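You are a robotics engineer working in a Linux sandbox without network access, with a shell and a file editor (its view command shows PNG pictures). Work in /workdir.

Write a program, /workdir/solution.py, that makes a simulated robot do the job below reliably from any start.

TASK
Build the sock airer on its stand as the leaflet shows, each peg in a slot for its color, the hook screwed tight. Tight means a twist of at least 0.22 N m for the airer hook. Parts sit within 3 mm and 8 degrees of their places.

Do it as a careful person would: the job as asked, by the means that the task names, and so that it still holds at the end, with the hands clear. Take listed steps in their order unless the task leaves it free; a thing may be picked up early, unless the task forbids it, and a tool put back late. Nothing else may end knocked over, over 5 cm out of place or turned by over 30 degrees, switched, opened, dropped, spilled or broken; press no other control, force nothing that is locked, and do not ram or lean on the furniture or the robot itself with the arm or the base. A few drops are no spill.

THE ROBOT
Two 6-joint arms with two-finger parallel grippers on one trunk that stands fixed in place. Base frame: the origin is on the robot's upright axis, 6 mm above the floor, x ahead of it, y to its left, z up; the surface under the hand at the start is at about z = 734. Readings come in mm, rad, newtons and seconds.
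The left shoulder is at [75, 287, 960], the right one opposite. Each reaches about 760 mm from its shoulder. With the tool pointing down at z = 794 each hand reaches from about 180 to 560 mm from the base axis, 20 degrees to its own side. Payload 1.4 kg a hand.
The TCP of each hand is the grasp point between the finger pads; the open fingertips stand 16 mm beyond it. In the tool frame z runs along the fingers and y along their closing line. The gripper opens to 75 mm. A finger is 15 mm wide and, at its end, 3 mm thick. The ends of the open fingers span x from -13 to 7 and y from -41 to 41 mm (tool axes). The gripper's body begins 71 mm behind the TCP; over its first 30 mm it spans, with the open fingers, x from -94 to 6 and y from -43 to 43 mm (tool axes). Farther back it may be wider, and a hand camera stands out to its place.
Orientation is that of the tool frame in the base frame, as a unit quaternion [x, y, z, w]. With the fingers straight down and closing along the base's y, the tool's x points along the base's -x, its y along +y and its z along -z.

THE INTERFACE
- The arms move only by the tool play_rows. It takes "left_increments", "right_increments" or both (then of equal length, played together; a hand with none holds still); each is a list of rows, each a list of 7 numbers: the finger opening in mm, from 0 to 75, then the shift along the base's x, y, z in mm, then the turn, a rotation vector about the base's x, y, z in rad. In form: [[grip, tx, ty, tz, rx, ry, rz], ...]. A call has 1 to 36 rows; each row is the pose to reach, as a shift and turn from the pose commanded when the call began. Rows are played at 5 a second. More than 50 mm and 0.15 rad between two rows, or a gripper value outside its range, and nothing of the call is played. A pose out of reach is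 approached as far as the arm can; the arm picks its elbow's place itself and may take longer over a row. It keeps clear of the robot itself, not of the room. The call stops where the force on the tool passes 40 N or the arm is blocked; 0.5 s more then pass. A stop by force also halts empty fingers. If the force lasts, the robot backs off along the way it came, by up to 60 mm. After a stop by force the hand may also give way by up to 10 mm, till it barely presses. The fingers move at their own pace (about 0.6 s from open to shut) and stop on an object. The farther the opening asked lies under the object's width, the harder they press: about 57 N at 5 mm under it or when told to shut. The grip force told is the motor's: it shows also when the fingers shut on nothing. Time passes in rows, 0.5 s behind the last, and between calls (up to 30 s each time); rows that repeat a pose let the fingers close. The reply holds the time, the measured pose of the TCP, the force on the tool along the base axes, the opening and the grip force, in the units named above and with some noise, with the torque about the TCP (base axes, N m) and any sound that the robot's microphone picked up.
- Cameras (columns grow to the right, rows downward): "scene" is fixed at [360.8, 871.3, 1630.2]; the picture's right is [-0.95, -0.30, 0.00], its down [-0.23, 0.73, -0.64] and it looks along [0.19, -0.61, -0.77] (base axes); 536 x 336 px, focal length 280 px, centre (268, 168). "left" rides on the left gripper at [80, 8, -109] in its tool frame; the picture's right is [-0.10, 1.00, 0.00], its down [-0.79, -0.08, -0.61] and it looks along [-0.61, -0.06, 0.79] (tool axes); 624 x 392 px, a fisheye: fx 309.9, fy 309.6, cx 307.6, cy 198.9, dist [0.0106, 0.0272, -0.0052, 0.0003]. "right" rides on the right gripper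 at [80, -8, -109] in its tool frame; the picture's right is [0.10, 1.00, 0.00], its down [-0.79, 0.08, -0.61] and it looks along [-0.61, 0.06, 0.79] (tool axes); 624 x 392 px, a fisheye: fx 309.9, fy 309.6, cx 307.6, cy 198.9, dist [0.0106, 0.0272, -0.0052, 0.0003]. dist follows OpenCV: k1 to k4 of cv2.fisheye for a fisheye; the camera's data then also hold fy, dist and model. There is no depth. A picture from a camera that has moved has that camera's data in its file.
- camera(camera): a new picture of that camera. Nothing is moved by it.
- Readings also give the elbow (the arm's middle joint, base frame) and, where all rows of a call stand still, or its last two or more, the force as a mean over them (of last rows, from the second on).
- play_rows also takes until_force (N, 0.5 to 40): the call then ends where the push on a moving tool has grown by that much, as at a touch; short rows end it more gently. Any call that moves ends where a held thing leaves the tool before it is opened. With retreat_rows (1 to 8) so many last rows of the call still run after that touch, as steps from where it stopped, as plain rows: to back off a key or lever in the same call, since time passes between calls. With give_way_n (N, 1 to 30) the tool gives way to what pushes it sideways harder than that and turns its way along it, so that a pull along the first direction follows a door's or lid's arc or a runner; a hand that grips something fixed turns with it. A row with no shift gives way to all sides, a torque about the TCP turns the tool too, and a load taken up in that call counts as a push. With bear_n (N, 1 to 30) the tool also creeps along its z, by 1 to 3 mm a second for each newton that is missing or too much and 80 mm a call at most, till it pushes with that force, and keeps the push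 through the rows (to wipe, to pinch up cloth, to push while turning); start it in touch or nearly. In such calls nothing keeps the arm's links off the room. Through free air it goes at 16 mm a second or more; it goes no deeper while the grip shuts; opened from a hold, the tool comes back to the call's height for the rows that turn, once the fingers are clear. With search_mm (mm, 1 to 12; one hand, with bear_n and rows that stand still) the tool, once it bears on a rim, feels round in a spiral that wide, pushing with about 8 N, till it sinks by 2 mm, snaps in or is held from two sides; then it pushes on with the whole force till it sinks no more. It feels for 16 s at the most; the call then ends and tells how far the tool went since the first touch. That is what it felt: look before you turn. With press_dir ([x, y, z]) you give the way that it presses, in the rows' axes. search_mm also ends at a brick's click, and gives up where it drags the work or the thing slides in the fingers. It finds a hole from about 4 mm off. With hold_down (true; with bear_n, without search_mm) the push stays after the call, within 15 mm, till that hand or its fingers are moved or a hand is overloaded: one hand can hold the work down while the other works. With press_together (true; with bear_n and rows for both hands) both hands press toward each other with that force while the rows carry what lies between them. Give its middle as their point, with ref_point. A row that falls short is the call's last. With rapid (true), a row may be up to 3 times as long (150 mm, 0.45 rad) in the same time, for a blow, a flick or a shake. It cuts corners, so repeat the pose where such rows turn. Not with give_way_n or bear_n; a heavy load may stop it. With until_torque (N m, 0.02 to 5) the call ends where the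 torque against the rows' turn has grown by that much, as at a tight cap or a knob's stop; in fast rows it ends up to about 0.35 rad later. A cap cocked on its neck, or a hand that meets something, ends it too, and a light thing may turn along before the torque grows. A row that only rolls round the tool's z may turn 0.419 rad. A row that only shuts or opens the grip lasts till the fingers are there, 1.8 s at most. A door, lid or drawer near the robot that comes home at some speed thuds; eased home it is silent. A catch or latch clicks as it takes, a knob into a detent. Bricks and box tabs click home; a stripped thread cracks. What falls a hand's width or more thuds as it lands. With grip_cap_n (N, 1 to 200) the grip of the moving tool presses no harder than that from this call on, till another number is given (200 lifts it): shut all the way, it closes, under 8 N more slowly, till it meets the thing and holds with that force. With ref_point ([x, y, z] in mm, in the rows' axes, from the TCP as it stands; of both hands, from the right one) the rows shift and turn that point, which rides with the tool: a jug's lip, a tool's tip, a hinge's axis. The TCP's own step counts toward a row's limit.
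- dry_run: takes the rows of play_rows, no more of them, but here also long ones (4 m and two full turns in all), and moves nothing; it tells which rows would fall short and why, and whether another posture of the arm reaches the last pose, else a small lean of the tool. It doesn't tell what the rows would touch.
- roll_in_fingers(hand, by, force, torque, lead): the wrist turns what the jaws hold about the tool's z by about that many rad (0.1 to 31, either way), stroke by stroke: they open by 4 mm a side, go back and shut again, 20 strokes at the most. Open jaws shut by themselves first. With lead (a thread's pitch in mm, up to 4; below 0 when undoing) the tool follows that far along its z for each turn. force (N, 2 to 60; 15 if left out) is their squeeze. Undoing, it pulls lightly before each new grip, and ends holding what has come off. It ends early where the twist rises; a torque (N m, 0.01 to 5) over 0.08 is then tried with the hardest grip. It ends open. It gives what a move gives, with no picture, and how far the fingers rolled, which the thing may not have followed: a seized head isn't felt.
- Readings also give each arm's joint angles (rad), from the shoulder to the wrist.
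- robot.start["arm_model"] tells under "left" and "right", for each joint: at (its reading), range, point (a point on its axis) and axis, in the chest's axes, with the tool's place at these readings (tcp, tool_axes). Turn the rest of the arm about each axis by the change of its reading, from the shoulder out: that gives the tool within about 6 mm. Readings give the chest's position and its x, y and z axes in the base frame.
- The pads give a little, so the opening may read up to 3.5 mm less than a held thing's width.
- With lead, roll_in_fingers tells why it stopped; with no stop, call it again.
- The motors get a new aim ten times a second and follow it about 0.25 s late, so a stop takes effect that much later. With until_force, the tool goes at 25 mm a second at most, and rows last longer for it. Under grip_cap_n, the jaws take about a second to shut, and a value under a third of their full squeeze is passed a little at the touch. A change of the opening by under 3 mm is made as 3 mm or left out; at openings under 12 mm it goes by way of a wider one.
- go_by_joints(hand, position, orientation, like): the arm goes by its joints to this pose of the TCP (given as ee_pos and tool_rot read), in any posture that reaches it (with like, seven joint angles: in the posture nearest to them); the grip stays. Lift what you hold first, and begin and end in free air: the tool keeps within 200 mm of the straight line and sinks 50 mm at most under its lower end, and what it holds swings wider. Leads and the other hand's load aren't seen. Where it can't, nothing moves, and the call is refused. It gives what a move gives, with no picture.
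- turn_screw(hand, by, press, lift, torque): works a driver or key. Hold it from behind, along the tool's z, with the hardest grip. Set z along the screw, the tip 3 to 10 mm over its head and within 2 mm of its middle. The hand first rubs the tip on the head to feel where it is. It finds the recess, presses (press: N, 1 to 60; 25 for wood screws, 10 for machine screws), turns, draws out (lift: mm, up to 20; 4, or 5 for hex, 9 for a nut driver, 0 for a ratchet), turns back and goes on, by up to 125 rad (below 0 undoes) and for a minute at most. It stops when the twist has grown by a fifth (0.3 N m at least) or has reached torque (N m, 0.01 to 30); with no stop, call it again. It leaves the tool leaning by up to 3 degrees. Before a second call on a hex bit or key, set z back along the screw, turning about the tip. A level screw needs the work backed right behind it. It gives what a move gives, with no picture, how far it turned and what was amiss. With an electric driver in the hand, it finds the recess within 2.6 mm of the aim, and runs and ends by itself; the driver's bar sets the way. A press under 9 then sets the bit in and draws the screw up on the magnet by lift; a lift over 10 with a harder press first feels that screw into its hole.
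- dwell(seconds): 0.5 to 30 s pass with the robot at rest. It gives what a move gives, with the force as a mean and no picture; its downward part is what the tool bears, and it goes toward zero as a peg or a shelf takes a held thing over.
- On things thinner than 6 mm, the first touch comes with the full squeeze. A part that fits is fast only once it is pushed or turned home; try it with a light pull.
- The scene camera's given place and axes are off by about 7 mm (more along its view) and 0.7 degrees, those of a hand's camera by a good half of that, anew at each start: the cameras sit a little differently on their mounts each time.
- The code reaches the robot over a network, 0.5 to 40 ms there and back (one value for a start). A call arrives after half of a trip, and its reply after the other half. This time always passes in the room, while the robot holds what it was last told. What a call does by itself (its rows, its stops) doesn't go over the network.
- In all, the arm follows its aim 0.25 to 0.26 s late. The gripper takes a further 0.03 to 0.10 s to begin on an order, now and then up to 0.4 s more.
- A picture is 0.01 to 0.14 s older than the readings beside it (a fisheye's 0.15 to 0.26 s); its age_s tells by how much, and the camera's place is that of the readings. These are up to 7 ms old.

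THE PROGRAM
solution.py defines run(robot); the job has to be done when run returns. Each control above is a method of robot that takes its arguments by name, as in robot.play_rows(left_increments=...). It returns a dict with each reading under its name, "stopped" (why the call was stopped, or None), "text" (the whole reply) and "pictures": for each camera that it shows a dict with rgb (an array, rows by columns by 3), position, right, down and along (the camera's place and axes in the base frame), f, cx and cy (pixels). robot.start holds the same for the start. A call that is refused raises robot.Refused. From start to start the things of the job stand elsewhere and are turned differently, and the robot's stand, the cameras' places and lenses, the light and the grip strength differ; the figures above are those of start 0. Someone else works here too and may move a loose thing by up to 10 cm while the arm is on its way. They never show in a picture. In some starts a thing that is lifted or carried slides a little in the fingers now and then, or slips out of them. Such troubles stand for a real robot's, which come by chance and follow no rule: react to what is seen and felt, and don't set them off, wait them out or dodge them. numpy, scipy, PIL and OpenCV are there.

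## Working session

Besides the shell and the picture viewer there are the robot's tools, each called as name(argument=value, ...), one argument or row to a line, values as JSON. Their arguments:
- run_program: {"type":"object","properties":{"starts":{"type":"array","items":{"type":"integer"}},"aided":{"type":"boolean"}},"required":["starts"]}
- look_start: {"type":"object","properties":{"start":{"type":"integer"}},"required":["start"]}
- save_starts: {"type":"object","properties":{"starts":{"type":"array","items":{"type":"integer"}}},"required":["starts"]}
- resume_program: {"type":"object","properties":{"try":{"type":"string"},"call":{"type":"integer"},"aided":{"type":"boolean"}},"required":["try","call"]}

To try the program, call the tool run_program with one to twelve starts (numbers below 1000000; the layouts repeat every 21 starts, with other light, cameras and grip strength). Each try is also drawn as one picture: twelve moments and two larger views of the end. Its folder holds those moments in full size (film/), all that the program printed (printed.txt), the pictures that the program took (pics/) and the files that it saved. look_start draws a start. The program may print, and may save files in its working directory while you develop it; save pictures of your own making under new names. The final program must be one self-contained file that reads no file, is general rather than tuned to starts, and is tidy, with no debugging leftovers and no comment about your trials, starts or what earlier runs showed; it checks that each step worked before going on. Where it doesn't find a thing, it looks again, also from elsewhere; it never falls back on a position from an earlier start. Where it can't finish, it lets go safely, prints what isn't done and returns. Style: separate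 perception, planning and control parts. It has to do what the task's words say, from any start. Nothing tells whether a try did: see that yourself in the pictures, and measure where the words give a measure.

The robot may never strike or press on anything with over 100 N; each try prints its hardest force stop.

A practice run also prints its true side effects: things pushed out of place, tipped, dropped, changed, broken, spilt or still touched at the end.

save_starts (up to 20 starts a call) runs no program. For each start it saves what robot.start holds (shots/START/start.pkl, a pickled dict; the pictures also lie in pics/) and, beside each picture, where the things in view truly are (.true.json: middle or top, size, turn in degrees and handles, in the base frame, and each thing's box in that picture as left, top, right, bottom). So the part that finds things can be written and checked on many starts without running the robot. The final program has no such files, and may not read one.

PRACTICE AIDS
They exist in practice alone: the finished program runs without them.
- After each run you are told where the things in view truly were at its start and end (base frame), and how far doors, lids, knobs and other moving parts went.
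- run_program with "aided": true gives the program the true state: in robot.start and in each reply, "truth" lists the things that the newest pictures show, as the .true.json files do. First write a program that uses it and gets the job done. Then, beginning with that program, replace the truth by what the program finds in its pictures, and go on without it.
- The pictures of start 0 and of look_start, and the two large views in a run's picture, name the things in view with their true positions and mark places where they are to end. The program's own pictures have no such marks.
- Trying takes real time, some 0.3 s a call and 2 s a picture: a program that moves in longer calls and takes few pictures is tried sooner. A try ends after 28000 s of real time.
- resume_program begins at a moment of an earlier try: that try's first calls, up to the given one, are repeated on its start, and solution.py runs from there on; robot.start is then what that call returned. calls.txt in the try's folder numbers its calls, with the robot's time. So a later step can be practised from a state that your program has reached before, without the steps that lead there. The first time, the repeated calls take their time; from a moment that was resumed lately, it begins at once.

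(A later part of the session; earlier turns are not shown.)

View /workdir/v/e3.png

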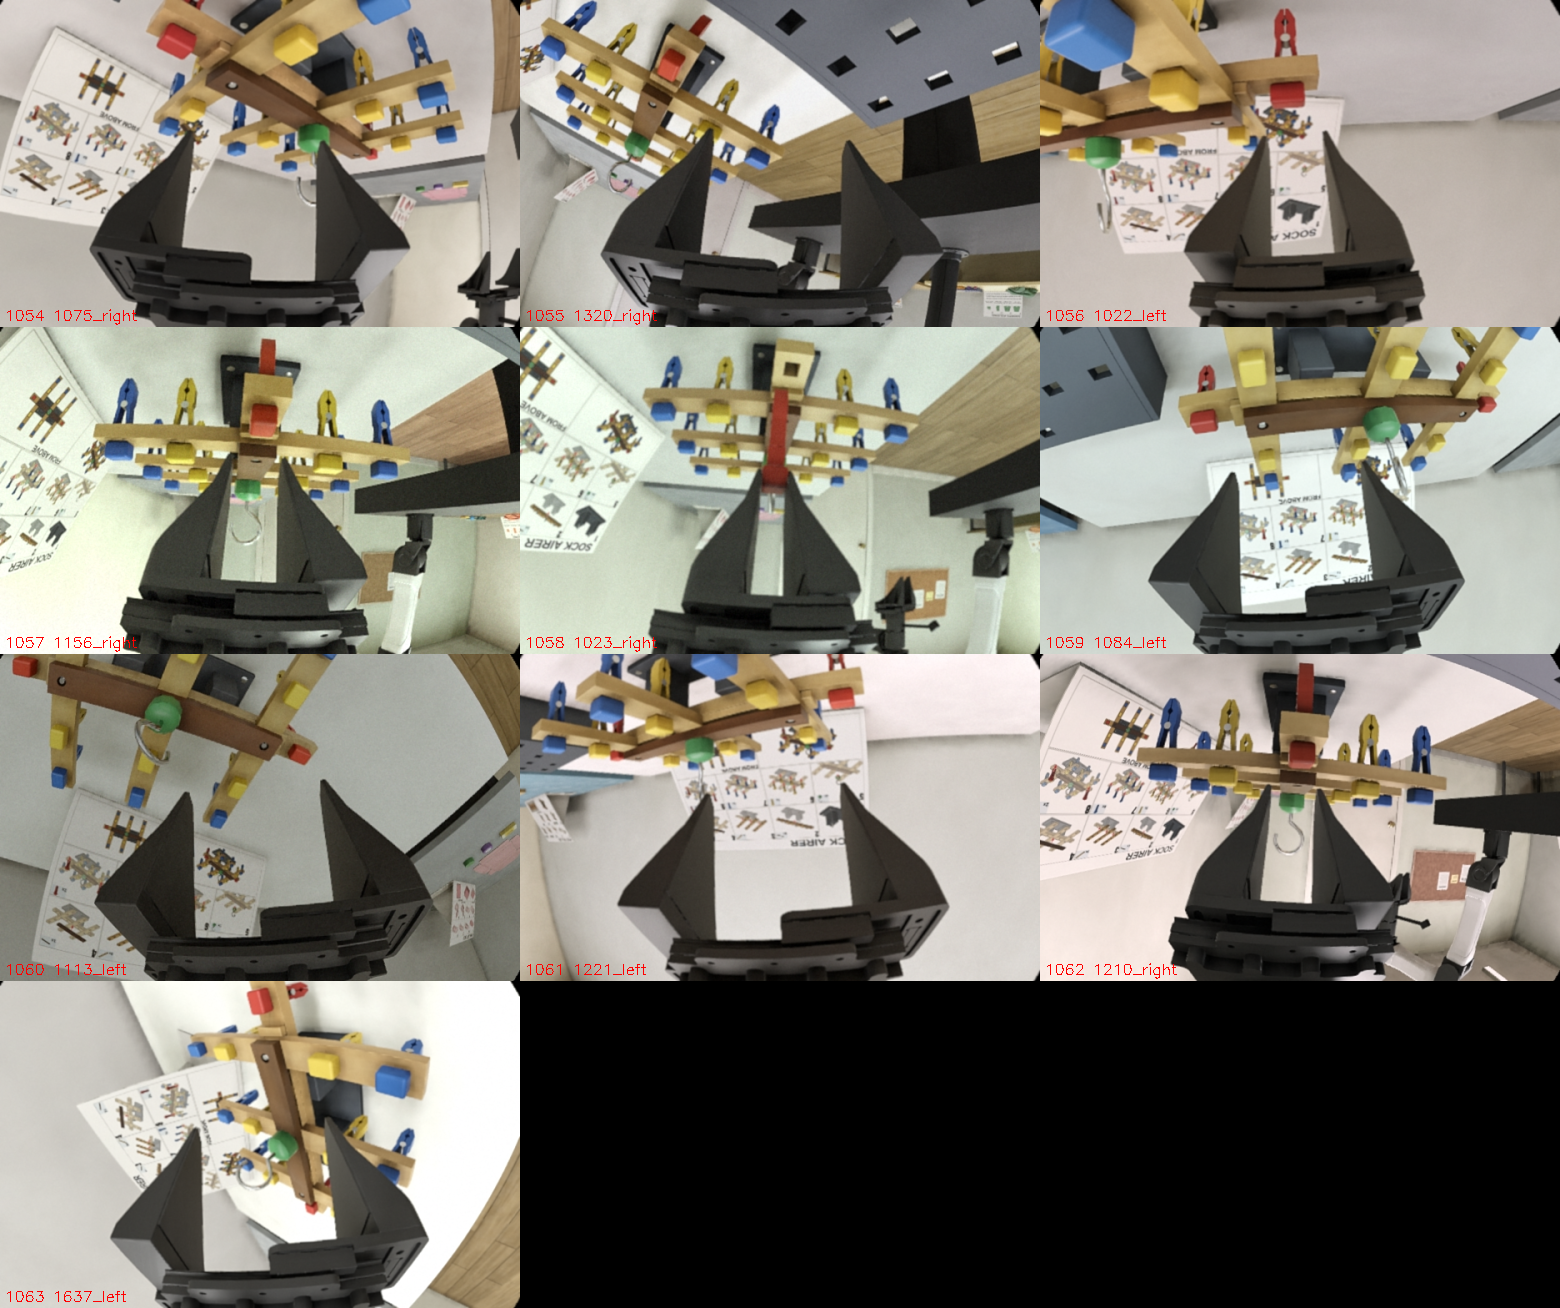

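```bash
cd /workdir && python3 - <<'E'
import glob,os,cv2,numpy as np
fs=sorted(glob.glob('runs/063_start1056/pics/*.png'),key=lambda f:int(os.path.basename(f).split('_')[0]))
fs=[f for f in fs if 1026<int(os.path.basename(f).split('_')[0])<1053][-6:]
ims=[cv2.resize(cv2.imread(f),(520,327),interpolation=cv2.INTER_AREA) for f in fs]
cv2.imwrite('v/m.png',np.vstack([np.hstack(ims[:3]),np.hstack(ims[3:])]))
E
cmp solution.py sol_v063.py && echo same; grep -n "open(\|pickle\|imwrite\|truth\|TODO\|debug" solution.py; grep -n "  # " solution.py | cut -c1-170; head -22 solution.py
```

```text
same
286:# The arm: kinematics as read, and the errors that lie between reading and truth.
21:UPRIGHT = 0.8  # the cosine of the tilt up to which a part counts as upright
291:ELBOW_MIN, ELBOW_BENT = 0.2, 0.4  # near the straight elbow, the joints don't follow a pose well
292:STIFFNESS = np.array([80.0, 80.0, 80.0, 10.0, 10.0, 10.0])  # N m per rad that the command leads by
754:    # ----- bodies
816:    # ----- how things move with the state: rows are a twist about the world's origin, and growth
855:    # ----- measuring
1563:    parent: object  # None is the table; an arm already holds the part
1566:    depth: float = 0.0  # over which pins or a slot guide the part
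1570:    turn: float = 0.0  # that the part has to be given there, clockwise
1571:    rest: np.ndarray = None  # where it comes to rest on its parent
1572:    push: object = None  # the first of the pushes that get it there
1573:    righted: np.ndarray = None  # where it stands after being let go leaning
1752:    touch: tuple = None  # the arm and the tool's first pose
1859:VERTICAL_STIFFNESS = 0.33  # N per mm
2112:SURE_CAPS = 12  # fewer of the rack's caps may match its pattern in a wrong way
2139:    # ----- what is where
2167:    # ----- getting about
2281:    # ----- the first look round
2382:    # ----- finding what has no place
2512:                self.world.loosen(other, ON_TABLE)  # the body may have knocked it
2533:KNOB_SLIPS = [pose((0.8 * way, 0, 0.6 * way)) for way in (-4, 4, -8, 8, -12, 12)]  # its outline shows only those across the line of sight
2537:PRIDE_ALLOWED = (-np.inf, 1.5, SEAT_TOLERANCE)  # for a peg that has been pushed home never, once and more often
2538:LOOSE_LENGTH = 16.0  # of a peg, that goes into a slot before the fit gets snug
2539:TIGHT_TWISTS = (0.48, 0.45, 0.42)  # N m, less after the knob has slipped; well over what is asked, as the reading is rough
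2540:HOLDING_STIFFNESS = 0.6  # N per mm
2752:            self.park(hand)  # or the fingers might shut on what they have just let go
2794:    # ----- the hook on its stud
2906:    # ----- stations
2963:    # ----- routes
3264:    except Exception as reason:  # whatever it is, the hands still have to let go and clear
import collections
import contextlib
import functools
import itertools
import math
from dataclasses import dataclass, field, replace

import cv2
import numpy as np
from scipy import ndimage
from scipy.spatial import ConvexHull
from scipy.spatial.transform import Rotation

# =============================================================================
# Geometry. Lengths are in mm, angles in rad; a pose is a 4 x 4 matrix.
# =============================================================================

DEG = math.pi / 180
X, Y, Z = np.eye(3)
DOWN = np.diag([-1.0, 1.0, -1.0])
UPRIGHT = 0.8  # the cosine of the tilt up to which a part counts as upright
```

View /workdir/v/m.png

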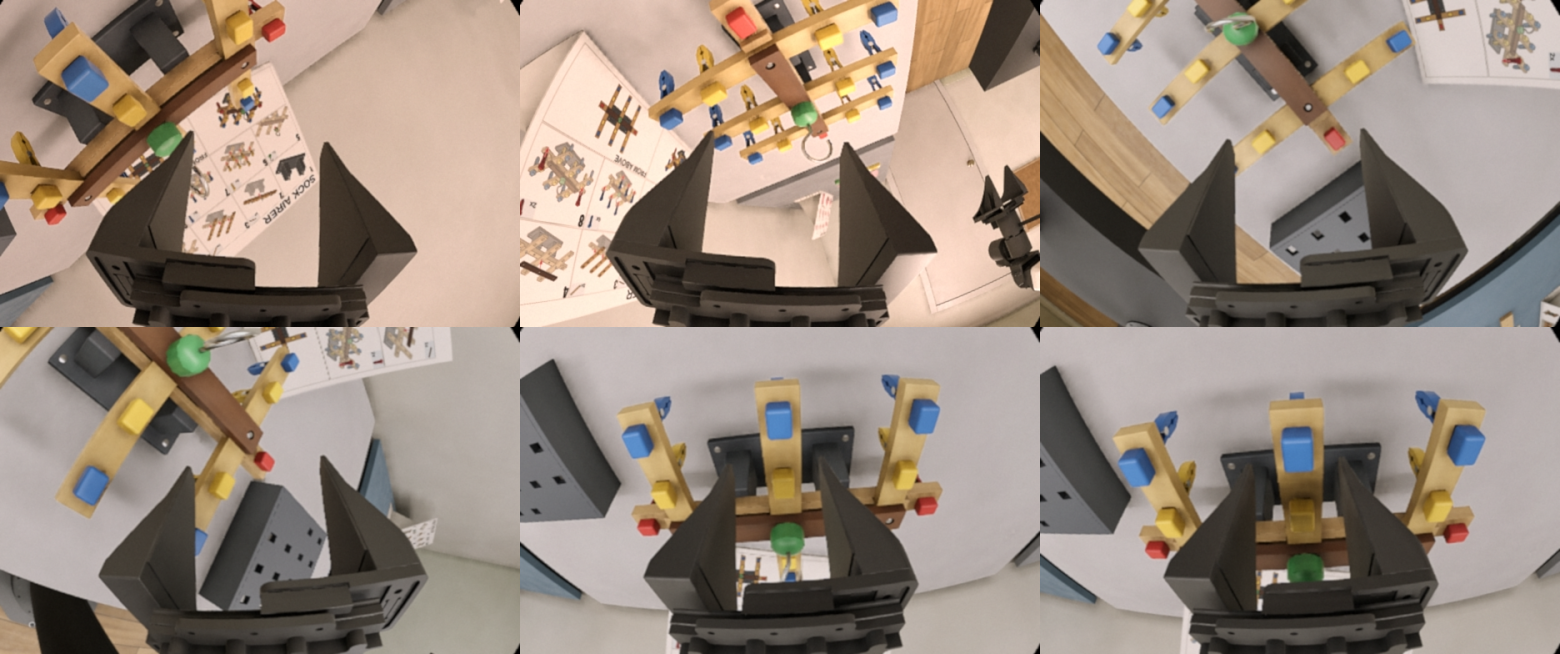

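run_program(
  starts=[1064,1065,1066,1067,1068,1069,1070,1071,1072,1073],
)

```text
start 1064: the program ran to its end; ended at 2795 s after 1580 calls; force stops 0; side effects: none; picture: runs/064_start1064/film.png
truly, at the start (base frame, mm): airer spine middle [572.0, 232.0, 768.0], turned -165.0 degrees; cross bar middle [573.0, 351.0, 750.0], turned -8.0 degrees; cross bar middle [554.0, 486.0, 750.0], turned -1.0 degrees; cross bar middle [660.0, 583.0, 750.0], turned 170.0 degrees; cover strip middle [522.0, -463.0, 749.0], turned -11.0 degrees; red hanging peg middle [569.0, -269.0, 788.0], turned -90.0 degrees; red hanging peg middle [466.0, -213.0, 788.0], turned -90.0 degrees; yellow hanging peg middle [415.0, -157.0, 788.0], turned -90.0 degrees; yellow hanging peg middle [415.0, -268.0, 788.0], turned -90.0 degrees; yellow hanging peg middle [466.0, -324.0, 788.0], turned -90.0 degrees; yellow hanging peg middle [518.0, -158.0, 788.0], turned -90.0 degrees; yellow hanging peg middle [517.0, -268.0, 788.0], turned -90.0 degrees; yellow hanging peg middle [568.0, -324.0, 788.0], turned -90.0 degrees; blue hanging peg middle [415.0, -213.0, 788.0], turned -90.0 degrees; blue hanging peg middle [415.0, -324.0, 788.0], turned -90.0 degrees; blue hanging peg middle [466.0, -158.0, 788.0], turned -90.0 degrees
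truly, at the end (base frame, mm): airer spine middle [572.0, 84.0, 845.0], turned -90.0 degrees; cross bar middle [573.0, -19.0, 841.0], turned 0.0 degrees; cross bar middle [572.0, 84.0, 841.0], turned 0.0 degrees; cross bar middle [572.0, 186.0, 841.0], turned 180.0 degrees; cover strip middle [573.0, 84.0, 852.0], turned 90.0 degrees; red hanging peg middle [574.0, -68.0, 812.0], turned -91.0 degrees; red hanging peg middle [571.0, 236.0, 812.0], turned 92.0 degrees; yellow hanging peg middle [634.0, 185.0, 824.0], turned -1.0 degrees; yellow hanging peg middle [634.0, -19.0, 824.0], turned 180.0 degrees; yellow hanging peg middle [511.0, -18.0, 824.0], turned -1.0 degrees; yellow hanging peg middle [511.0, 84.0, 824.0], turned -178.0 degrees; yellow hanging peg middle [512.0, 186.0, 824.0], turned -1.0 degrees; yellow hanging peg middle [633.0, 84.0, 824.0], turned 0.0 degrees; blue hanging peg middle [689.0, 84.0, 824.0], turned 0.0 degrees; blue hanging peg middle [454.0, 85.0, 824.0], turned -1.0 degrees; blue hanging peg middle [690.0, 186.0, 823.0], turned -1.0 degrees
Done: looking round
Done: clearing the site
Done: the spine on the stand
Trying again: the cross bar slipped out of the fingers
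Done: the cross bars
Done: the cover strip
Done: the hook screwed tight
Leaving a slot for later: no hand gets the peg to its place
Done: the yellow pegs
Done: the blue pegs
Done: the red pegs
Done: every peg seen in its slot
Done: straightening the cross bars where a hand gets at them

start 1065: the program ran to its end; ended at 2100 s after 1170 calls; force stops 0; side effects: none; picture: runs/064_start1065/film.png
truly, at the start (base frame, mm): airer spine middle [578.0, -7.0, 767.0], turned 106.0 degrees; cross bar middle [389.0, 77.0, 751.0], turned -101.0 degrees; cross bar middle [446.0, 391.0, 751.0], turned -16.0 degrees; cross bar middle [492.0, 490.0, 751.0], turned 178.0 degrees; cover strip middle [546.0, -287.0, 750.0], turned 78.0 degrees; red hanging peg middle [440.0, -307.0, 786.0], turned -93.0 degrees; red hanging peg middle [349.0, -251.0, 786.0], turned -93.0 degrees; yellow hanging peg middle [305.0, -198.0, 786.0], turned -93.0 degrees; yellow hanging peg middle [300.0, -299.0, 786.0], turned -93.0 degrees; yellow hanging peg middle [344.0, -352.0, 786.0], turned -93.0 degrees; yellow hanging peg middle [399.0, -203.0, 786.0], turned -93.0 degrees; yellow hanging peg middle [393.0, -304.0, 786.0], turned -93.0 degrees; yellow hanging peg middle [437.0, -357.0, 786.0], turned -93.0 degrees; blue hanging peg middle [303.0, -248.0, 786.0], turned -93.0 degrees; blue hanging peg middle [297.0, -349.0, 786.0], turned -93.0 degrees; blue hanging peg middle [352.0, -200.0, 786.0], turned -93.0 degrees
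truly, at the end (base frame, mm): airer spine middle [469.0, 43.0, 838.0], turned 87.0 degrees; cross bar middle [469.0, 43.0, 834.0], turned -4.0 degrees; cross bar middle [464.0, -51.0, 834.0], turned -3.0 degrees; cross bar middle [475.0, 137.0, 834.0], turned 177.0 degrees; cover strip middle [469.0, 43.0, 845.0], turned 87.0 degrees; red hanging peg middle [461.0, -95.0, 807.0], turned -93.0 degrees; red hanging peg middle [477.0, 181.0, 807.0], turned -92.0 degrees; yellow hanging peg middle [526.0, 39.0, 819.0], turned -4.0 degrees; yellow hanging peg middle [413.0, 47.0, 819.0], turned -2.0 degrees; yellow hanging peg middle [419.0, 139.0, 819.0], turned -4.0 degrees; yellow hanging peg middle [408.0, -48.0, 819.0], turned -3.0 degrees; blue hanging peg middle [577.0, 36.0, 819.0], turned -4.0 degrees; blue hanging peg middle [362.0, 51.0, 819.0], turned 178.0 degrees; blue hanging peg middle [367.0, 143.0, 819.0], turned 177.0 degrees; blue hanging peg middle [356.0, -45.0, 818.0], turned 177.0 degrees; airer hook middle [469.0, 43.0, 884.0], turned 88.0 degrees
Done: looking round
Done: clearing the site
Done: the spine on the stand
Done: the cross bars
Done: the cover strip
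Done: the hook screwed tight
Done: the yellow pegs
Done: the blue pegs
Done: the red pegs
Done: every peg seen in its slot
Done: straightening the cross bars where a hand gets at them

start 1066: the program ran to its end; ended at 1994 s after 771 calls; force stops 0; side effects: none; picture: runs/064_start1066/film.png
truly, at the start (base frame, mm): airer spine middle [576.0, 228.0, 768.0], turned 175.0 degrees; cross bar middle [632.0, 325.0, 751.0], turned -6.0 degrees; cross bar middle [596.0, 403.0, 751.0], turned -2.0 degrees; cross bar middle [624.0, 557.0, 751.0], turned -17.0 degrees; cover strip middle [643.0, -210.0, 751.0], turned -99.0 degrees; red hanging peg middle [546.0, -296.0, 787.0], turned -95.0 degrees; red hanging peg middle [455.0, -236.0, 787.0], turned -95.0 degrees; yellow hanging peg middle [412.0, -180.0, 787.0], turned -95.0 degrees; yellow hanging peg middle [402.0, -283.0, 787.0], turned -95.0 degrees; yellow hanging peg middle [445.0, -339.0, 787.0], turned -95.0 degrees; yellow hanging peg middle [507.0, -188.0, 787.0], turned -95.0 degrees; yellow hanging peg middle [498.0, -292.0, 787.0], turned -95.0 degrees; yellow hanging peg middle [541.0, -348.0, 787.0], turned -95.0 degrees; blue hanging peg middle [407.0, -231.0, 787.0], turned -95.0 degrees; blue hanging peg middle [397.0, -335.0, 787.0], turned -95.0 degrees; blue hanging peg middle [459.0, -184.0, 787.0], turned -95.0 degrees
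truly, at the end (base frame, mm): airer spine middle [517.0, 113.0, 759.0], turned -109.0 degrees; cross bar middle [632.0, 325.0, 751.0], turned -6.0 degrees; cross bar middle [596.0, 403.0, 751.0], turned -2.0 degrees; cross bar middle [624.0, 557.0, 751.0], turned -17.0 degrees; cover strip middle [613.0, -365.0, 751.0], turned -117.0 degrees; red hanging peg middle [546.0, -296.0, 787.0], turned -95.0 degrees; red hanging peg middle [455.0, -236.0, 787.0], turned -95.0 degrees; yellow hanging peg middle [412.0, -180.0, 787.0], turned -95.0 degrees; yellow hanging peg middle [402.0, -283.0, 787.0], turned -95.0 degrees; yellow hanging peg middle [445.0, -339.0, 787.0], turned -95.0 degrees; yellow hanging peg middle [507.0, -188.0, 787.0], turned -95.0 degrees; yellow hanging peg middle [498.0, -292.0, 787.0], turned -95.0 degrees; yellow hanging peg middle [541.0, -348.0, 787.0], turned -95.0 degrees; blue hanging peg middle [407.0, -231.0, 787.0], turned -95.0 degrees; blue hanging peg middle [397.0, -335.0, 787.0], turned -95.0 degrees; blue hanging peg middle [459.0, -184.0, 787.0], turned -95.0 degrees
Done: looking round
Trying again: the hook slipped out of the fingers
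Done: clearing the site
Trying again: the spine slipped out of the fingers
Not done, as the spine slipped out of the fingers: the spine on the stand, the cross bars, the cover strip, the hook screwed tight, the yellow pegs, the blue pegs, the red pegs, every peg seen in its slot, straightening the cross bars where a hand gets at them

start 1067: the program ran to its end; ended at 2315 s after 1381 calls; force stops 0; side effects: none; picture: runs/064_start1067/film.png
truly, at the start (base frame, mm): airer spine middle [578.0, 288.0, 762.0], turned -82.0 degrees; cross bar middle [370.0, 443.0, 744.0], turned -1.0 degrees; cross bar middle [473.0, 575.0, 744.0], turned -155.0 degrees; cross bar middle [486.0, 693.0, 744.0], turned -8.0 degrees; cover strip middle [601.0, -23.0, 743.0], turned 140.0 degrees; red hanging peg middle [468.0, -92.0, 781.0], turned -86.0 degrees; red hanging peg middle [366.0, -46.0, 781.0], turned -86.0 degrees; yellow hanging peg middle [312.0, 3.0, 781.0], turned -86.0 degrees; yellow hanging peg middle [320.0, -104.0, 781.0], turned -86.0 degrees; yellow hanging peg middle [374.0, -153.0, 781.0], turned -86.0 degrees; yellow hanging peg middle [411.0, 11.0, 781.0], turned -86.0 degrees; yellow hanging peg middle [419.0, -96.0, 781.0], turned -86.0 degrees; yellow hanging peg middle [472.0, -145.0, 781.0], turned -86.0 degrees; blue hanging peg middle [316.0, -50.0, 781.0], turned -86.0 degrees; blue hanging peg middle [325.0, -157.0, 781.0], turned -86.0 degrees; blue hanging peg middle [361.0, 7.0, 781.0], turned -86.0 degrees
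truly, at the end (base frame, mm): airer spine middle [447.0, 259.0, 836.0], turned -85.0 degrees; cross bar middle [447.0, 258.0, 832.0], turned 5.0 degrees; cross bar middle [455.0, 160.0, 832.0], turned -175.0 degrees; cross bar middle [438.0, 357.0, 832.0], turned 6.0 degrees; cover strip middle [446.0, 259.0, 843.0], turned 95.0 degrees; red hanging peg middle [459.0, 114.0, 804.0], turned -83.0 degrees; red hanging peg middle [434.0, 404.0, 804.0], turned 95.0 degrees; yellow hanging peg middle [497.0, 363.0, 816.0], turned 5.0 degrees; yellow hanging peg middle [388.0, 253.0, 816.0], turned 4.0 degrees; yellow hanging peg middle [515.0, 165.0, 816.0], turned 4.0 degrees; yellow hanging peg middle [506.0, 263.0, 816.0], turned 4.0 degrees; yellow hanging peg middle [379.0, 351.0, 816.0], turned 5.0 degrees; yellow hanging peg middle [396.0, 156.0, 817.0], turned 3.0 degrees; blue hanging peg middle [550.0, 368.0, 816.0], turned 5.0 degrees; blue hanging peg middle [560.0, 268.0, 816.0], turned 5.0 degrees; blue hanging peg middle [569.0, 169.0, 816.0], turned 4.0 degrees
Done: looking round
Trying again: the hook is not between the fingers
Trying again: the hook is not where it was
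Done: clearing the site
Done: the spine on the stand
Done: the cross bars
Trying again: the cover strip did not stay where it was put
Done: the cover strip
Done: the hook screwed tight
Done: the yellow pegs
Trying again: the peg does not go into its place
Trying again: the peg does not go into its place
Done: the blue pegs
Done: the red pegs
Done: every peg seen in its slot
Done: straightening the cross bars where a hand gets at them

start 1068: the program ran to its end; ended at 1982 s after 1122 calls; force stops 0; side effects: none; picture: runs/064_start1068/film.png
truly, at the start (base frame, mm): airer spine middle [475.0, 361.0, 768.0], turned -1.0 degrees; cross bar middle [475.0, 407.0, 750.0], turned -2.0 degrees; cross bar middle [509.0, 489.0, 750.0], turned -15.0 degrees; cross bar middle [496.0, 239.0, 750.0], turned 23.0 degrees; cover strip middle [591.0, 26.0, 749.0], turned -88.0 degrees; red hanging peg middle [467.0, -242.0, 788.0], turned -92.0 degrees; red hanging peg middle [367.0, -184.0, 788.0], turned -92.0 degrees; yellow hanging peg middle [319.0, -127.0, 788.0], turned -92.0 degrees; yellow hanging peg middle [315.0, -237.0, 788.0], turned -92.0 degrees; yellow hanging peg middle [363.0, -293.0, 788.0], turned -92.0 degrees; yellow hanging peg middle [420.0, -131.0, 788.0], turned -92.0 degrees; yellow hanging peg middle [416.0, -240.0, 788.0], turned -92.0 degrees; yellow hanging peg middle [465.0, -297.0, 788.0], turned -92.0 degrees; blue hanging peg middle [317.0, -182.0, 788.0], turned -92.0 degrees; blue hanging peg middle [313.0, -291.0, 788.0], turned -92.0 degrees; blue hanging peg middle [369.0, -129.0, 788.0], turned -92.0 degrees
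truly, at the end (base frame, mm): airer spine middle [484.0, 109.0, 844.0], turned -92.0 degrees; cross bar middle [481.0, 8.0, 840.0], turned -2.0 degrees; cross bar middle [487.0, 211.0, 840.0], turned -2.0 degrees; cross bar middle [484.0, 109.0, 840.0], turned -2.0 degrees; cover strip middle [484.0, 110.0, 851.0], turned -91.0 degrees; red hanging peg middle [488.0, 258.0, 812.0], turned -91.0 degrees; red hanging peg middle [480.0, -40.0, 811.0], turned -92.0 degrees; yellow hanging peg middle [545.0, 107.0, 823.0], turned -3.0 degrees; yellow hanging peg middle [548.0, 209.0, 823.0], turned -2.0 degrees; yellow hanging peg middle [421.0, 10.0, 823.0], turned -3.0 degrees; yellow hanging peg middle [542.0, 6.0, 823.0], turned 178.0 degrees; blue hanging peg middle [600.0, 104.0, 823.0], turned -2.0 degrees; blue hanging peg middle [365.0, 12.0, 823.0], turned -2.0 degrees; blue hanging peg middle [603.0, 207.0, 823.0], turned -2.0 degrees; blue hanging peg middle [598.0, 4.0, 823.0], turned -2.0 degrees; airer hook middle [484.0, 109.0, 894.0], turned -61.0 degrees
Done: looking round
Done: clearing the site
Done: the spine on the stand
Done: the cross bars
Done: the cover strip
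Done: the hook screwed tight
Done: the yellow pegs
Done: the blue pegs
Done: the red pegs
Done: every peg seen in its slot
Done: straightening the cross bars where a hand gets at them

start 1069: the program ran to its end; ended at 2075 s after 1174 calls; force stops 0; side effects: none; picture: runs/064_start1069/film.png
truly, at the start (base frame, mm): airer spine middle [526.0, 247.0, 767.0], turned -8.0 degrees; cross bar middle [509.0, 332.0, 749.0], turned 5.0 degrees; cross bar middle [565.0, 166.0, 749.0], turned 178.0 degrees; cross bar middle [509.0, 486.0, 749.0], turned -18.0 degrees; cover strip middle [655.0, -293.0, 748.0], turned 169.0 degrees; red hanging peg middle [491.0, -335.0, 787.0], turned -93.0 degrees; red hanging peg middle [392.0, -275.0, 787.0], turned -93.0 degrees; yellow hanging peg middle [343.0, -217.0, 787.0], turned -93.0 degrees; yellow hanging peg middle [338.0, -328.0, 787.0], turned -93.0 degrees; yellow hanging peg middle [386.0, -386.0, 787.0], turned -93.0 degrees; yellow hanging peg middle [445.0, -222.0, 787.0], turned -93.0 degrees; yellow hanging peg middle [440.0, -333.0, 787.0], turned -93.0 degrees; yellow hanging peg middle [489.0, -391.0, 787.0], turned -93.0 degrees; blue hanging peg middle [340.0, -273.0, 787.0], turned -93.0 degrees; blue hanging peg middle [335.0, -383.0, 787.0], turned -93.0 degrees; blue hanging peg middle [394.0, -220.0, 787.0], turned -93.0 degrees
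truly, at the end (base frame, mm): airer spine middle [511.0, 17.0, 844.0], turned -93.0 degrees; cross bar middle [511.0, 17.0, 840.0], turned -3.0 degrees; cross bar middle [505.0, -86.0, 840.0], turned 176.0 degrees; cross bar middle [517.0, 119.0, 840.0], turned -3.0 degrees; cover strip middle [511.0, 17.0, 852.0], turned -93.0 degrees; red hanging peg middle [503.0, -134.0, 811.0], turned -93.0 degrees; red hanging peg middle [520.0, 168.0, 811.0], turned -92.0 degrees; yellow hanging peg middle [579.0, 117.0, 824.0], turned -3.0 degrees; yellow hanging peg middle [567.0, -90.0, 823.0], turned -4.0 degrees; yellow hanging peg middle [443.0, -82.0, 823.0], turned 176.0 degrees; yellow hanging peg middle [572.0, 14.0, 823.0], turned -4.0 degrees; yellow hanging peg middle [449.0, 20.0, 823.0], turned 177.0 degrees; yellow hanging peg middle [455.0, 122.0, 823.0], turned -3.0 degrees; blue hanging peg middle [628.0, 10.0, 823.0], turned -3.0 degrees; blue hanging peg middle [634.0, 114.0, 823.0], turned 178.0 degrees; blue hanging peg middle [393.0, 23.0, 823.0], turned 177.0 degrees
Done: looking round
Done: clearing the site
Done: the spine on the stand
Done: the cross bars
Done: the cover strip
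Done: the hook screwed tight
Done: the yellow pegs
Done: the blue pegs
Done: the red pegs
Done: every peg seen in its slot
Done: straightening the cross bars where a hand gets at them

start 1070: the program ran to its end; ended at 1954 s after 1082 calls; force stops 0; side effects: none; picture: runs/064_start1070/film.png
truly, at the start (base frame, mm): airer spine middle [468.0, 291.0, 772.0], turned -179.0 degrees; cross bar middle [575.0, 362.0, 756.0], turned -2.0 degrees; cross bar middle [525.0, 454.0, 756.0], turned -8.0 degrees; cross bar middle [589.0, 532.0, 756.0], turned 166.0 degrees; cover strip middle [575.0, -134.0, 755.0], turned 111.0 degrees; red hanging peg middle [413.0, -277.0, 791.0], turned -96.0 degrees; red hanging peg middle [323.0, -216.0, 791.0], turned -96.0 degrees; yellow hanging peg middle [281.0, -160.0, 791.0], turned -96.0 degrees; yellow hanging peg middle [271.0, -263.0, 791.0], turned -96.0 degrees; yellow hanging peg middle [313.0, -319.0, 791.0], turned -96.0 degrees; yellow hanging peg middle [375.0, -170.0, 791.0], turned -96.0 degrees; yellow hanging peg middle [365.0, -272.0, 791.0], turned -96.0 degrees; yellow hanging peg middle [408.0, -328.0, 791.0], turned -96.0 degrees; blue hanging peg middle [276.0, -212.0, 791.0], turned -96.0 degrees; blue hanging peg middle [266.0, -314.0, 791.0], turned -96.0 degrees; blue hanging peg middle [328.0, -165.0, 791.0], turned -96.0 degrees
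truly, at the end (base frame, mm): airer spine middle [455.0, 72.0, 844.0], turned 84.0 degrees; cross bar middle [466.0, 167.0, 840.0], turned -6.0 degrees; cross bar middle [455.0, 73.0, 840.0], turned -6.0 degrees; cross bar middle [446.0, -23.0, 840.0], turned 173.0 degrees; cover strip middle [455.0, 72.0, 851.0], turned 84.0 degrees; red hanging peg middle [440.0, -68.0, 813.0], turned -97.0 degrees; red hanging peg middle [470.0, 212.0, 813.0], turned -95.0 degrees; yellow hanging peg middle [513.0, 66.0, 825.0], turned -7.0 degrees; yellow hanging peg middle [389.0, -16.0, 824.0], turned -8.0 degrees; yellow hanging peg middle [398.0, 79.0, 824.0], turned 173.0 degrees; yellow hanging peg middle [523.0, 161.0, 825.0], turned -6.0 degrees; yellow hanging peg middle [409.0, 172.0, 824.0], turned -6.0 degrees; yellow hanging peg middle [503.0, -30.0, 824.0], turned 173.0 degrees; blue hanging peg middle [337.0, -10.0, 824.0], turned -7.0 degrees; blue hanging peg middle [358.0, 178.0, 825.0], turned -5.0 degrees; blue hanging peg middle [565.0, 60.0, 824.0], turned -6.0 degrees
Done: looking round
Done: clearing the site
Done: the spine on the stand
Done: the cross bars
Done: the cover strip
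Done: the hook screwed tight
Done: the yellow pegs
Done: the blue pegs
Done: the red pegs
Done: every peg seen in its slot
Done: straightening the cross bars where a hand gets at them

start 1071: the program ran to its end; ended at 2587 s after 1516 calls; force stops 0; side effects: none; picture: runs/064_start1071/film.png
truly, at the start (base frame, mm): airer spine middle [574.0, 265.0, 758.0], turned -25.0 degrees; cross bar middle [584.0, 619.0, 740.0], turned -18.0 degrees; cross bar middle [648.0, 400.0, 740.0], turned 9.0 degrees; cross bar middle [592.0, 511.0, 740.0], turned 5.0 degrees; cover strip middle [648.0, 19.0, 739.0], turned -120.0 degrees; red hanging peg middle [539.0, -239.0, 777.0], turned -96.0 degrees; red hanging peg middle [446.0, -175.0, 777.0], turned -96.0 degrees; yellow hanging peg middle [402.0, -117.0, 777.0], turned -96.0 degrees; yellow hanging peg middle [391.0, -224.0, 777.0], turned -96.0 degrees; yellow hanging peg middle [435.0, -282.0, 777.0], turned -96.0 degrees; yellow hanging peg middle [501.0, -127.0, 777.0], turned -96.0 degrees; yellow hanging peg middle [490.0, -234.0, 777.0], turned -96.0 degrees; yellow hanging peg middle [534.0, -292.0, 777.0], turned -96.0 degrees; blue hanging peg middle [396.0, -170.0, 777.0], turned -96.0 degrees; blue hanging peg middle [385.0, -277.0, 777.0], turned -96.0 degrees; blue hanging peg middle [451.0, -122.0, 777.0], turned -96.0 degrees
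truly, at the end (base frame, mm): airer spine middle [581.0, 110.0, 832.0], turned -95.0 degrees; cross bar middle [590.0, 209.0, 829.0], turned -6.0 degrees; cross bar middle [571.0, 11.0, 829.0], turned -4.0 degrees; cross bar middle [581.0, 110.0, 829.0], turned -7.0 degrees; cover strip middle [580.0, 110.0, 840.0], turned -95.0 degrees; red hanging peg middle [566.0, -36.0, 801.0], turned -94.0 degrees; red hanging peg middle [594.0, 257.0, 801.0], turned -95.0 degrees; yellow hanging peg middle [650.0, 203.0, 812.0], turned -6.0 degrees; yellow hanging peg middle [640.0, 102.0, 812.0], turned -7.0 degrees; yellow hanging peg middle [631.0, 5.0, 813.0], turned 176.0 degrees; yellow hanging peg middle [532.0, 215.0, 812.0], turned -6.0 degrees; yellow hanging peg middle [521.0, 117.0, 812.0], turned 174.0 degrees; yellow hanging peg middle [511.0, 16.0, 812.0], turned 175.0 degrees; blue hanging peg middle [694.0, 96.0, 812.0], turned -7.0 degrees; blue hanging peg middle [457.0, 20.0, 812.0], turned 174.0 degrees; blue hanging peg middle [468.0, 124.0, 812.0], turned -8.0 degrees
Done: looking round
Done: clearing the site
Done: the spine on the stand
Trying again: the cross bar slipped out of the fingers
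Done: the cross bars
Done: the cover strip
Trying again: the fingers did not get round the hook
Done: the hook screwed tight
Done: the yellow pegs
Leaving a slot for later: no hand gets the peg to its place
Leaving a slot for later: no hand gets the peg to its place
Done: the blue pegs
Done: the red pegs
Done: every peg seen in its slot
Trying again: stopped in row 3 (left hand): the held thing left the tool; the commanded pose is now the measured one
Done: straightening the cross bars where a hand gets at them

start 1072: the program ran to its end; ended at 2067 s after 1139 calls; force stops 0; side effects: none; picture: runs/064_start1072/film.png
truly, at the start (base frame, mm): airer spine middle [566.0, 324.0, 755.0], turned -1.0 degrees; cross bar middle [481.0, 219.0, 737.0], turned 11.0 degrees; cross bar middle [560.0, 590.0, 737.0], turned -30.0 degrees; cross bar middle [596.0, 436.0, 737.0], turned 168.0 degrees; cover strip middle [585.0, -79.0, 736.0], turned 89.0 degrees; red hanging peg middle [451.0, -277.0, 774.0], turned -96.0 degrees; red hanging peg middle [359.0, -213.0, 774.0], turned -96.0 degrees; yellow hanging peg middle [316.0, -155.0, 774.0], turned -96.0 degrees; yellow hanging peg middle [304.0, -260.0, 774.0], turned -96.0 degrees; yellow hanging peg middle [347.0, -319.0, 774.0], turned -96.0 degrees; yellow hanging peg middle [414.0, -166.0, 774.0], turned -96.0 degrees; yellow hanging peg middle [402.0, -271.0, 774.0], turned -96.0 degrees; yellow hanging peg middle [445.0, -330.0, 774.0], turned -96.0 degrees; blue hanging peg middle [310.0, -208.0, 774.0], turned -96.0 degrees; blue hanging peg middle [298.0, -313.0, 774.0], turned -96.0 degrees; blue hanging peg middle [365.0, -160.0, 774.0], turned -96.0 degrees
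truly, at the end (base frame, mm): airer spine middle [496.0, 72.0, 829.0], turned -97.0 degrees; cross bar middle [509.0, 171.0, 825.0], turned 173.0 degrees; cross bar middle [485.0, -25.0, 825.0], turned -6.0 degrees; cross bar middle [497.0, 72.0, 825.0], turned 173.0 degrees; cover strip middle [496.0, 73.0, 836.0], turned 83.0 degrees; red hanging peg middle [514.0, 216.0, 797.0], turned -96.0 degrees; red hanging peg middle [479.0, -72.0, 797.0], turned -97.0 degrees; yellow hanging peg middle [556.0, 65.0, 809.0], turned -7.0 degrees; yellow hanging peg middle [568.0, 163.0, 809.0], turned -7.0 degrees; yellow hanging peg middle [426.0, -19.0, 808.0], turned 174.0 degrees; yellow hanging peg middle [544.0, -32.0, 809.0], turned 174.0 degrees; yellow hanging peg middle [438.0, 79.0, 809.0], turned 173.0 degrees; yellow hanging peg middle [450.0, 178.0, 808.0], turned 173.0 degrees; blue hanging peg middle [609.0, 59.0, 808.0], turned -8.0 degrees; blue hanging peg middle [384.0, 86.0, 809.0], turned 173.0 degrees; blue hanging peg middle [622.0, 156.0, 809.0], turned -7.0 degrees
Done: looking round
Done: clearing the site
Done: the spine on the stand
Done: the cross bars
Done: the cover strip
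Done: the hook screwed tight
Done: the yellow pegs
Done: the blue pegs
Done: the red pegs
Done: every peg seen in its slot
Done: straightening the cross bars where a hand gets at them

start 1073: the program ran to its end; ended at 1855 s after 1101 calls; force stops 0; side effects: none; picture: runs/064_start1073/film.png
truly, at the start (base frame, mm): airer spine middle [392.0, 339.0, 757.0], turned -15.0 degrees; cross bar middle [425.0, 442.0, 741.0], turned 0.0 degrees; cross bar middle [531.0, 505.0, 741.0], turned -174.0 degrees; cross bar middle [502.0, 674.0, 741.0], turned 33.0 degrees; cover strip middle [735.0, -73.0, 740.0], turned 8.0 degrees; red hanging peg middle [444.0, -195.0, 776.0], turned -87.0 degrees; red hanging peg middle [346.0, -148.0, 776.0], turned -87.0 degrees; yellow hanging peg middle [295.0, -99.0, 776.0], turned -87.0 degrees; yellow hanging peg middle [301.0, -202.0, 776.0], turned -87.0 degrees; yellow hanging peg middle [351.0, -251.0, 776.0], turned -87.0 degrees; yellow hanging peg middle [391.0, -94.0, 776.0], turned -87.0 degrees; yellow hanging peg middle [396.0, -197.0, 776.0], turned -87.0 degrees; yellow hanging peg middle [447.0, -246.0, 776.0], turned -87.0 degrees; blue hanging peg middle [298.0, -150.0, 776.0], turned -87.0 degrees; blue hanging peg middle [303.0, -253.0, 776.0], turned -87.0 degrees; blue hanging peg middle [343.0, -96.0, 776.0], turned -87.0 degrees
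truly, at the end (base frame, mm): airer spine middle [434.0, 156.0, 829.0], turned -87.0 degrees; cross bar middle [435.0, 156.0, 826.0], turned 2.0 degrees; cross bar middle [440.0, 60.0, 826.0], turned -176.0 degrees; cross bar middle [429.0, 251.0, 826.0], turned 3.0 degrees; cover strip middle [435.0, 156.0, 836.0], turned 93.0 degrees; red hanging peg middle [443.0, 15.0, 799.0], turned -86.0 degrees; red hanging peg middle [425.0, 297.0, 799.0], turned -86.0 degrees; yellow hanging peg middle [487.0, 254.0, 810.0], turned 3.0 degrees; yellow hanging peg middle [498.0, 64.0, 810.0], turned 5.0 degrees; yellow hanging peg middle [371.0, 247.0, 811.0], turned 3.0 degrees; yellow hanging peg middle [492.0, 158.0, 810.0], turned 2.0 degrees; yellow hanging peg middle [378.0, 155.0, 811.0], turned 2.0 degrees; yellow hanging peg middle [383.0, 56.0, 810.0], turned 5.0 degrees; blue hanging peg middle [545.0, 160.0, 810.0], turned 2.0 degrees; blue hanging peg middle [331.0, 52.0, 810.0], turned -176.0 degrees; blue hanging peg middle [539.0, 257.0, 810.0], turned 3.0 degrees
Done: looking round
Done: clearing the site
Done: the spine on the stand
Done: the cross bars
Done: the cover strip
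Trying again: the fingers did not get round the hook
Done: the hook screwed tight
Done: the yellow pegs
Done: the blue pegs
Done: the red pegs
Done: every peg seen in its slot
Done: straightening the cross bars where a hand gets at them
```

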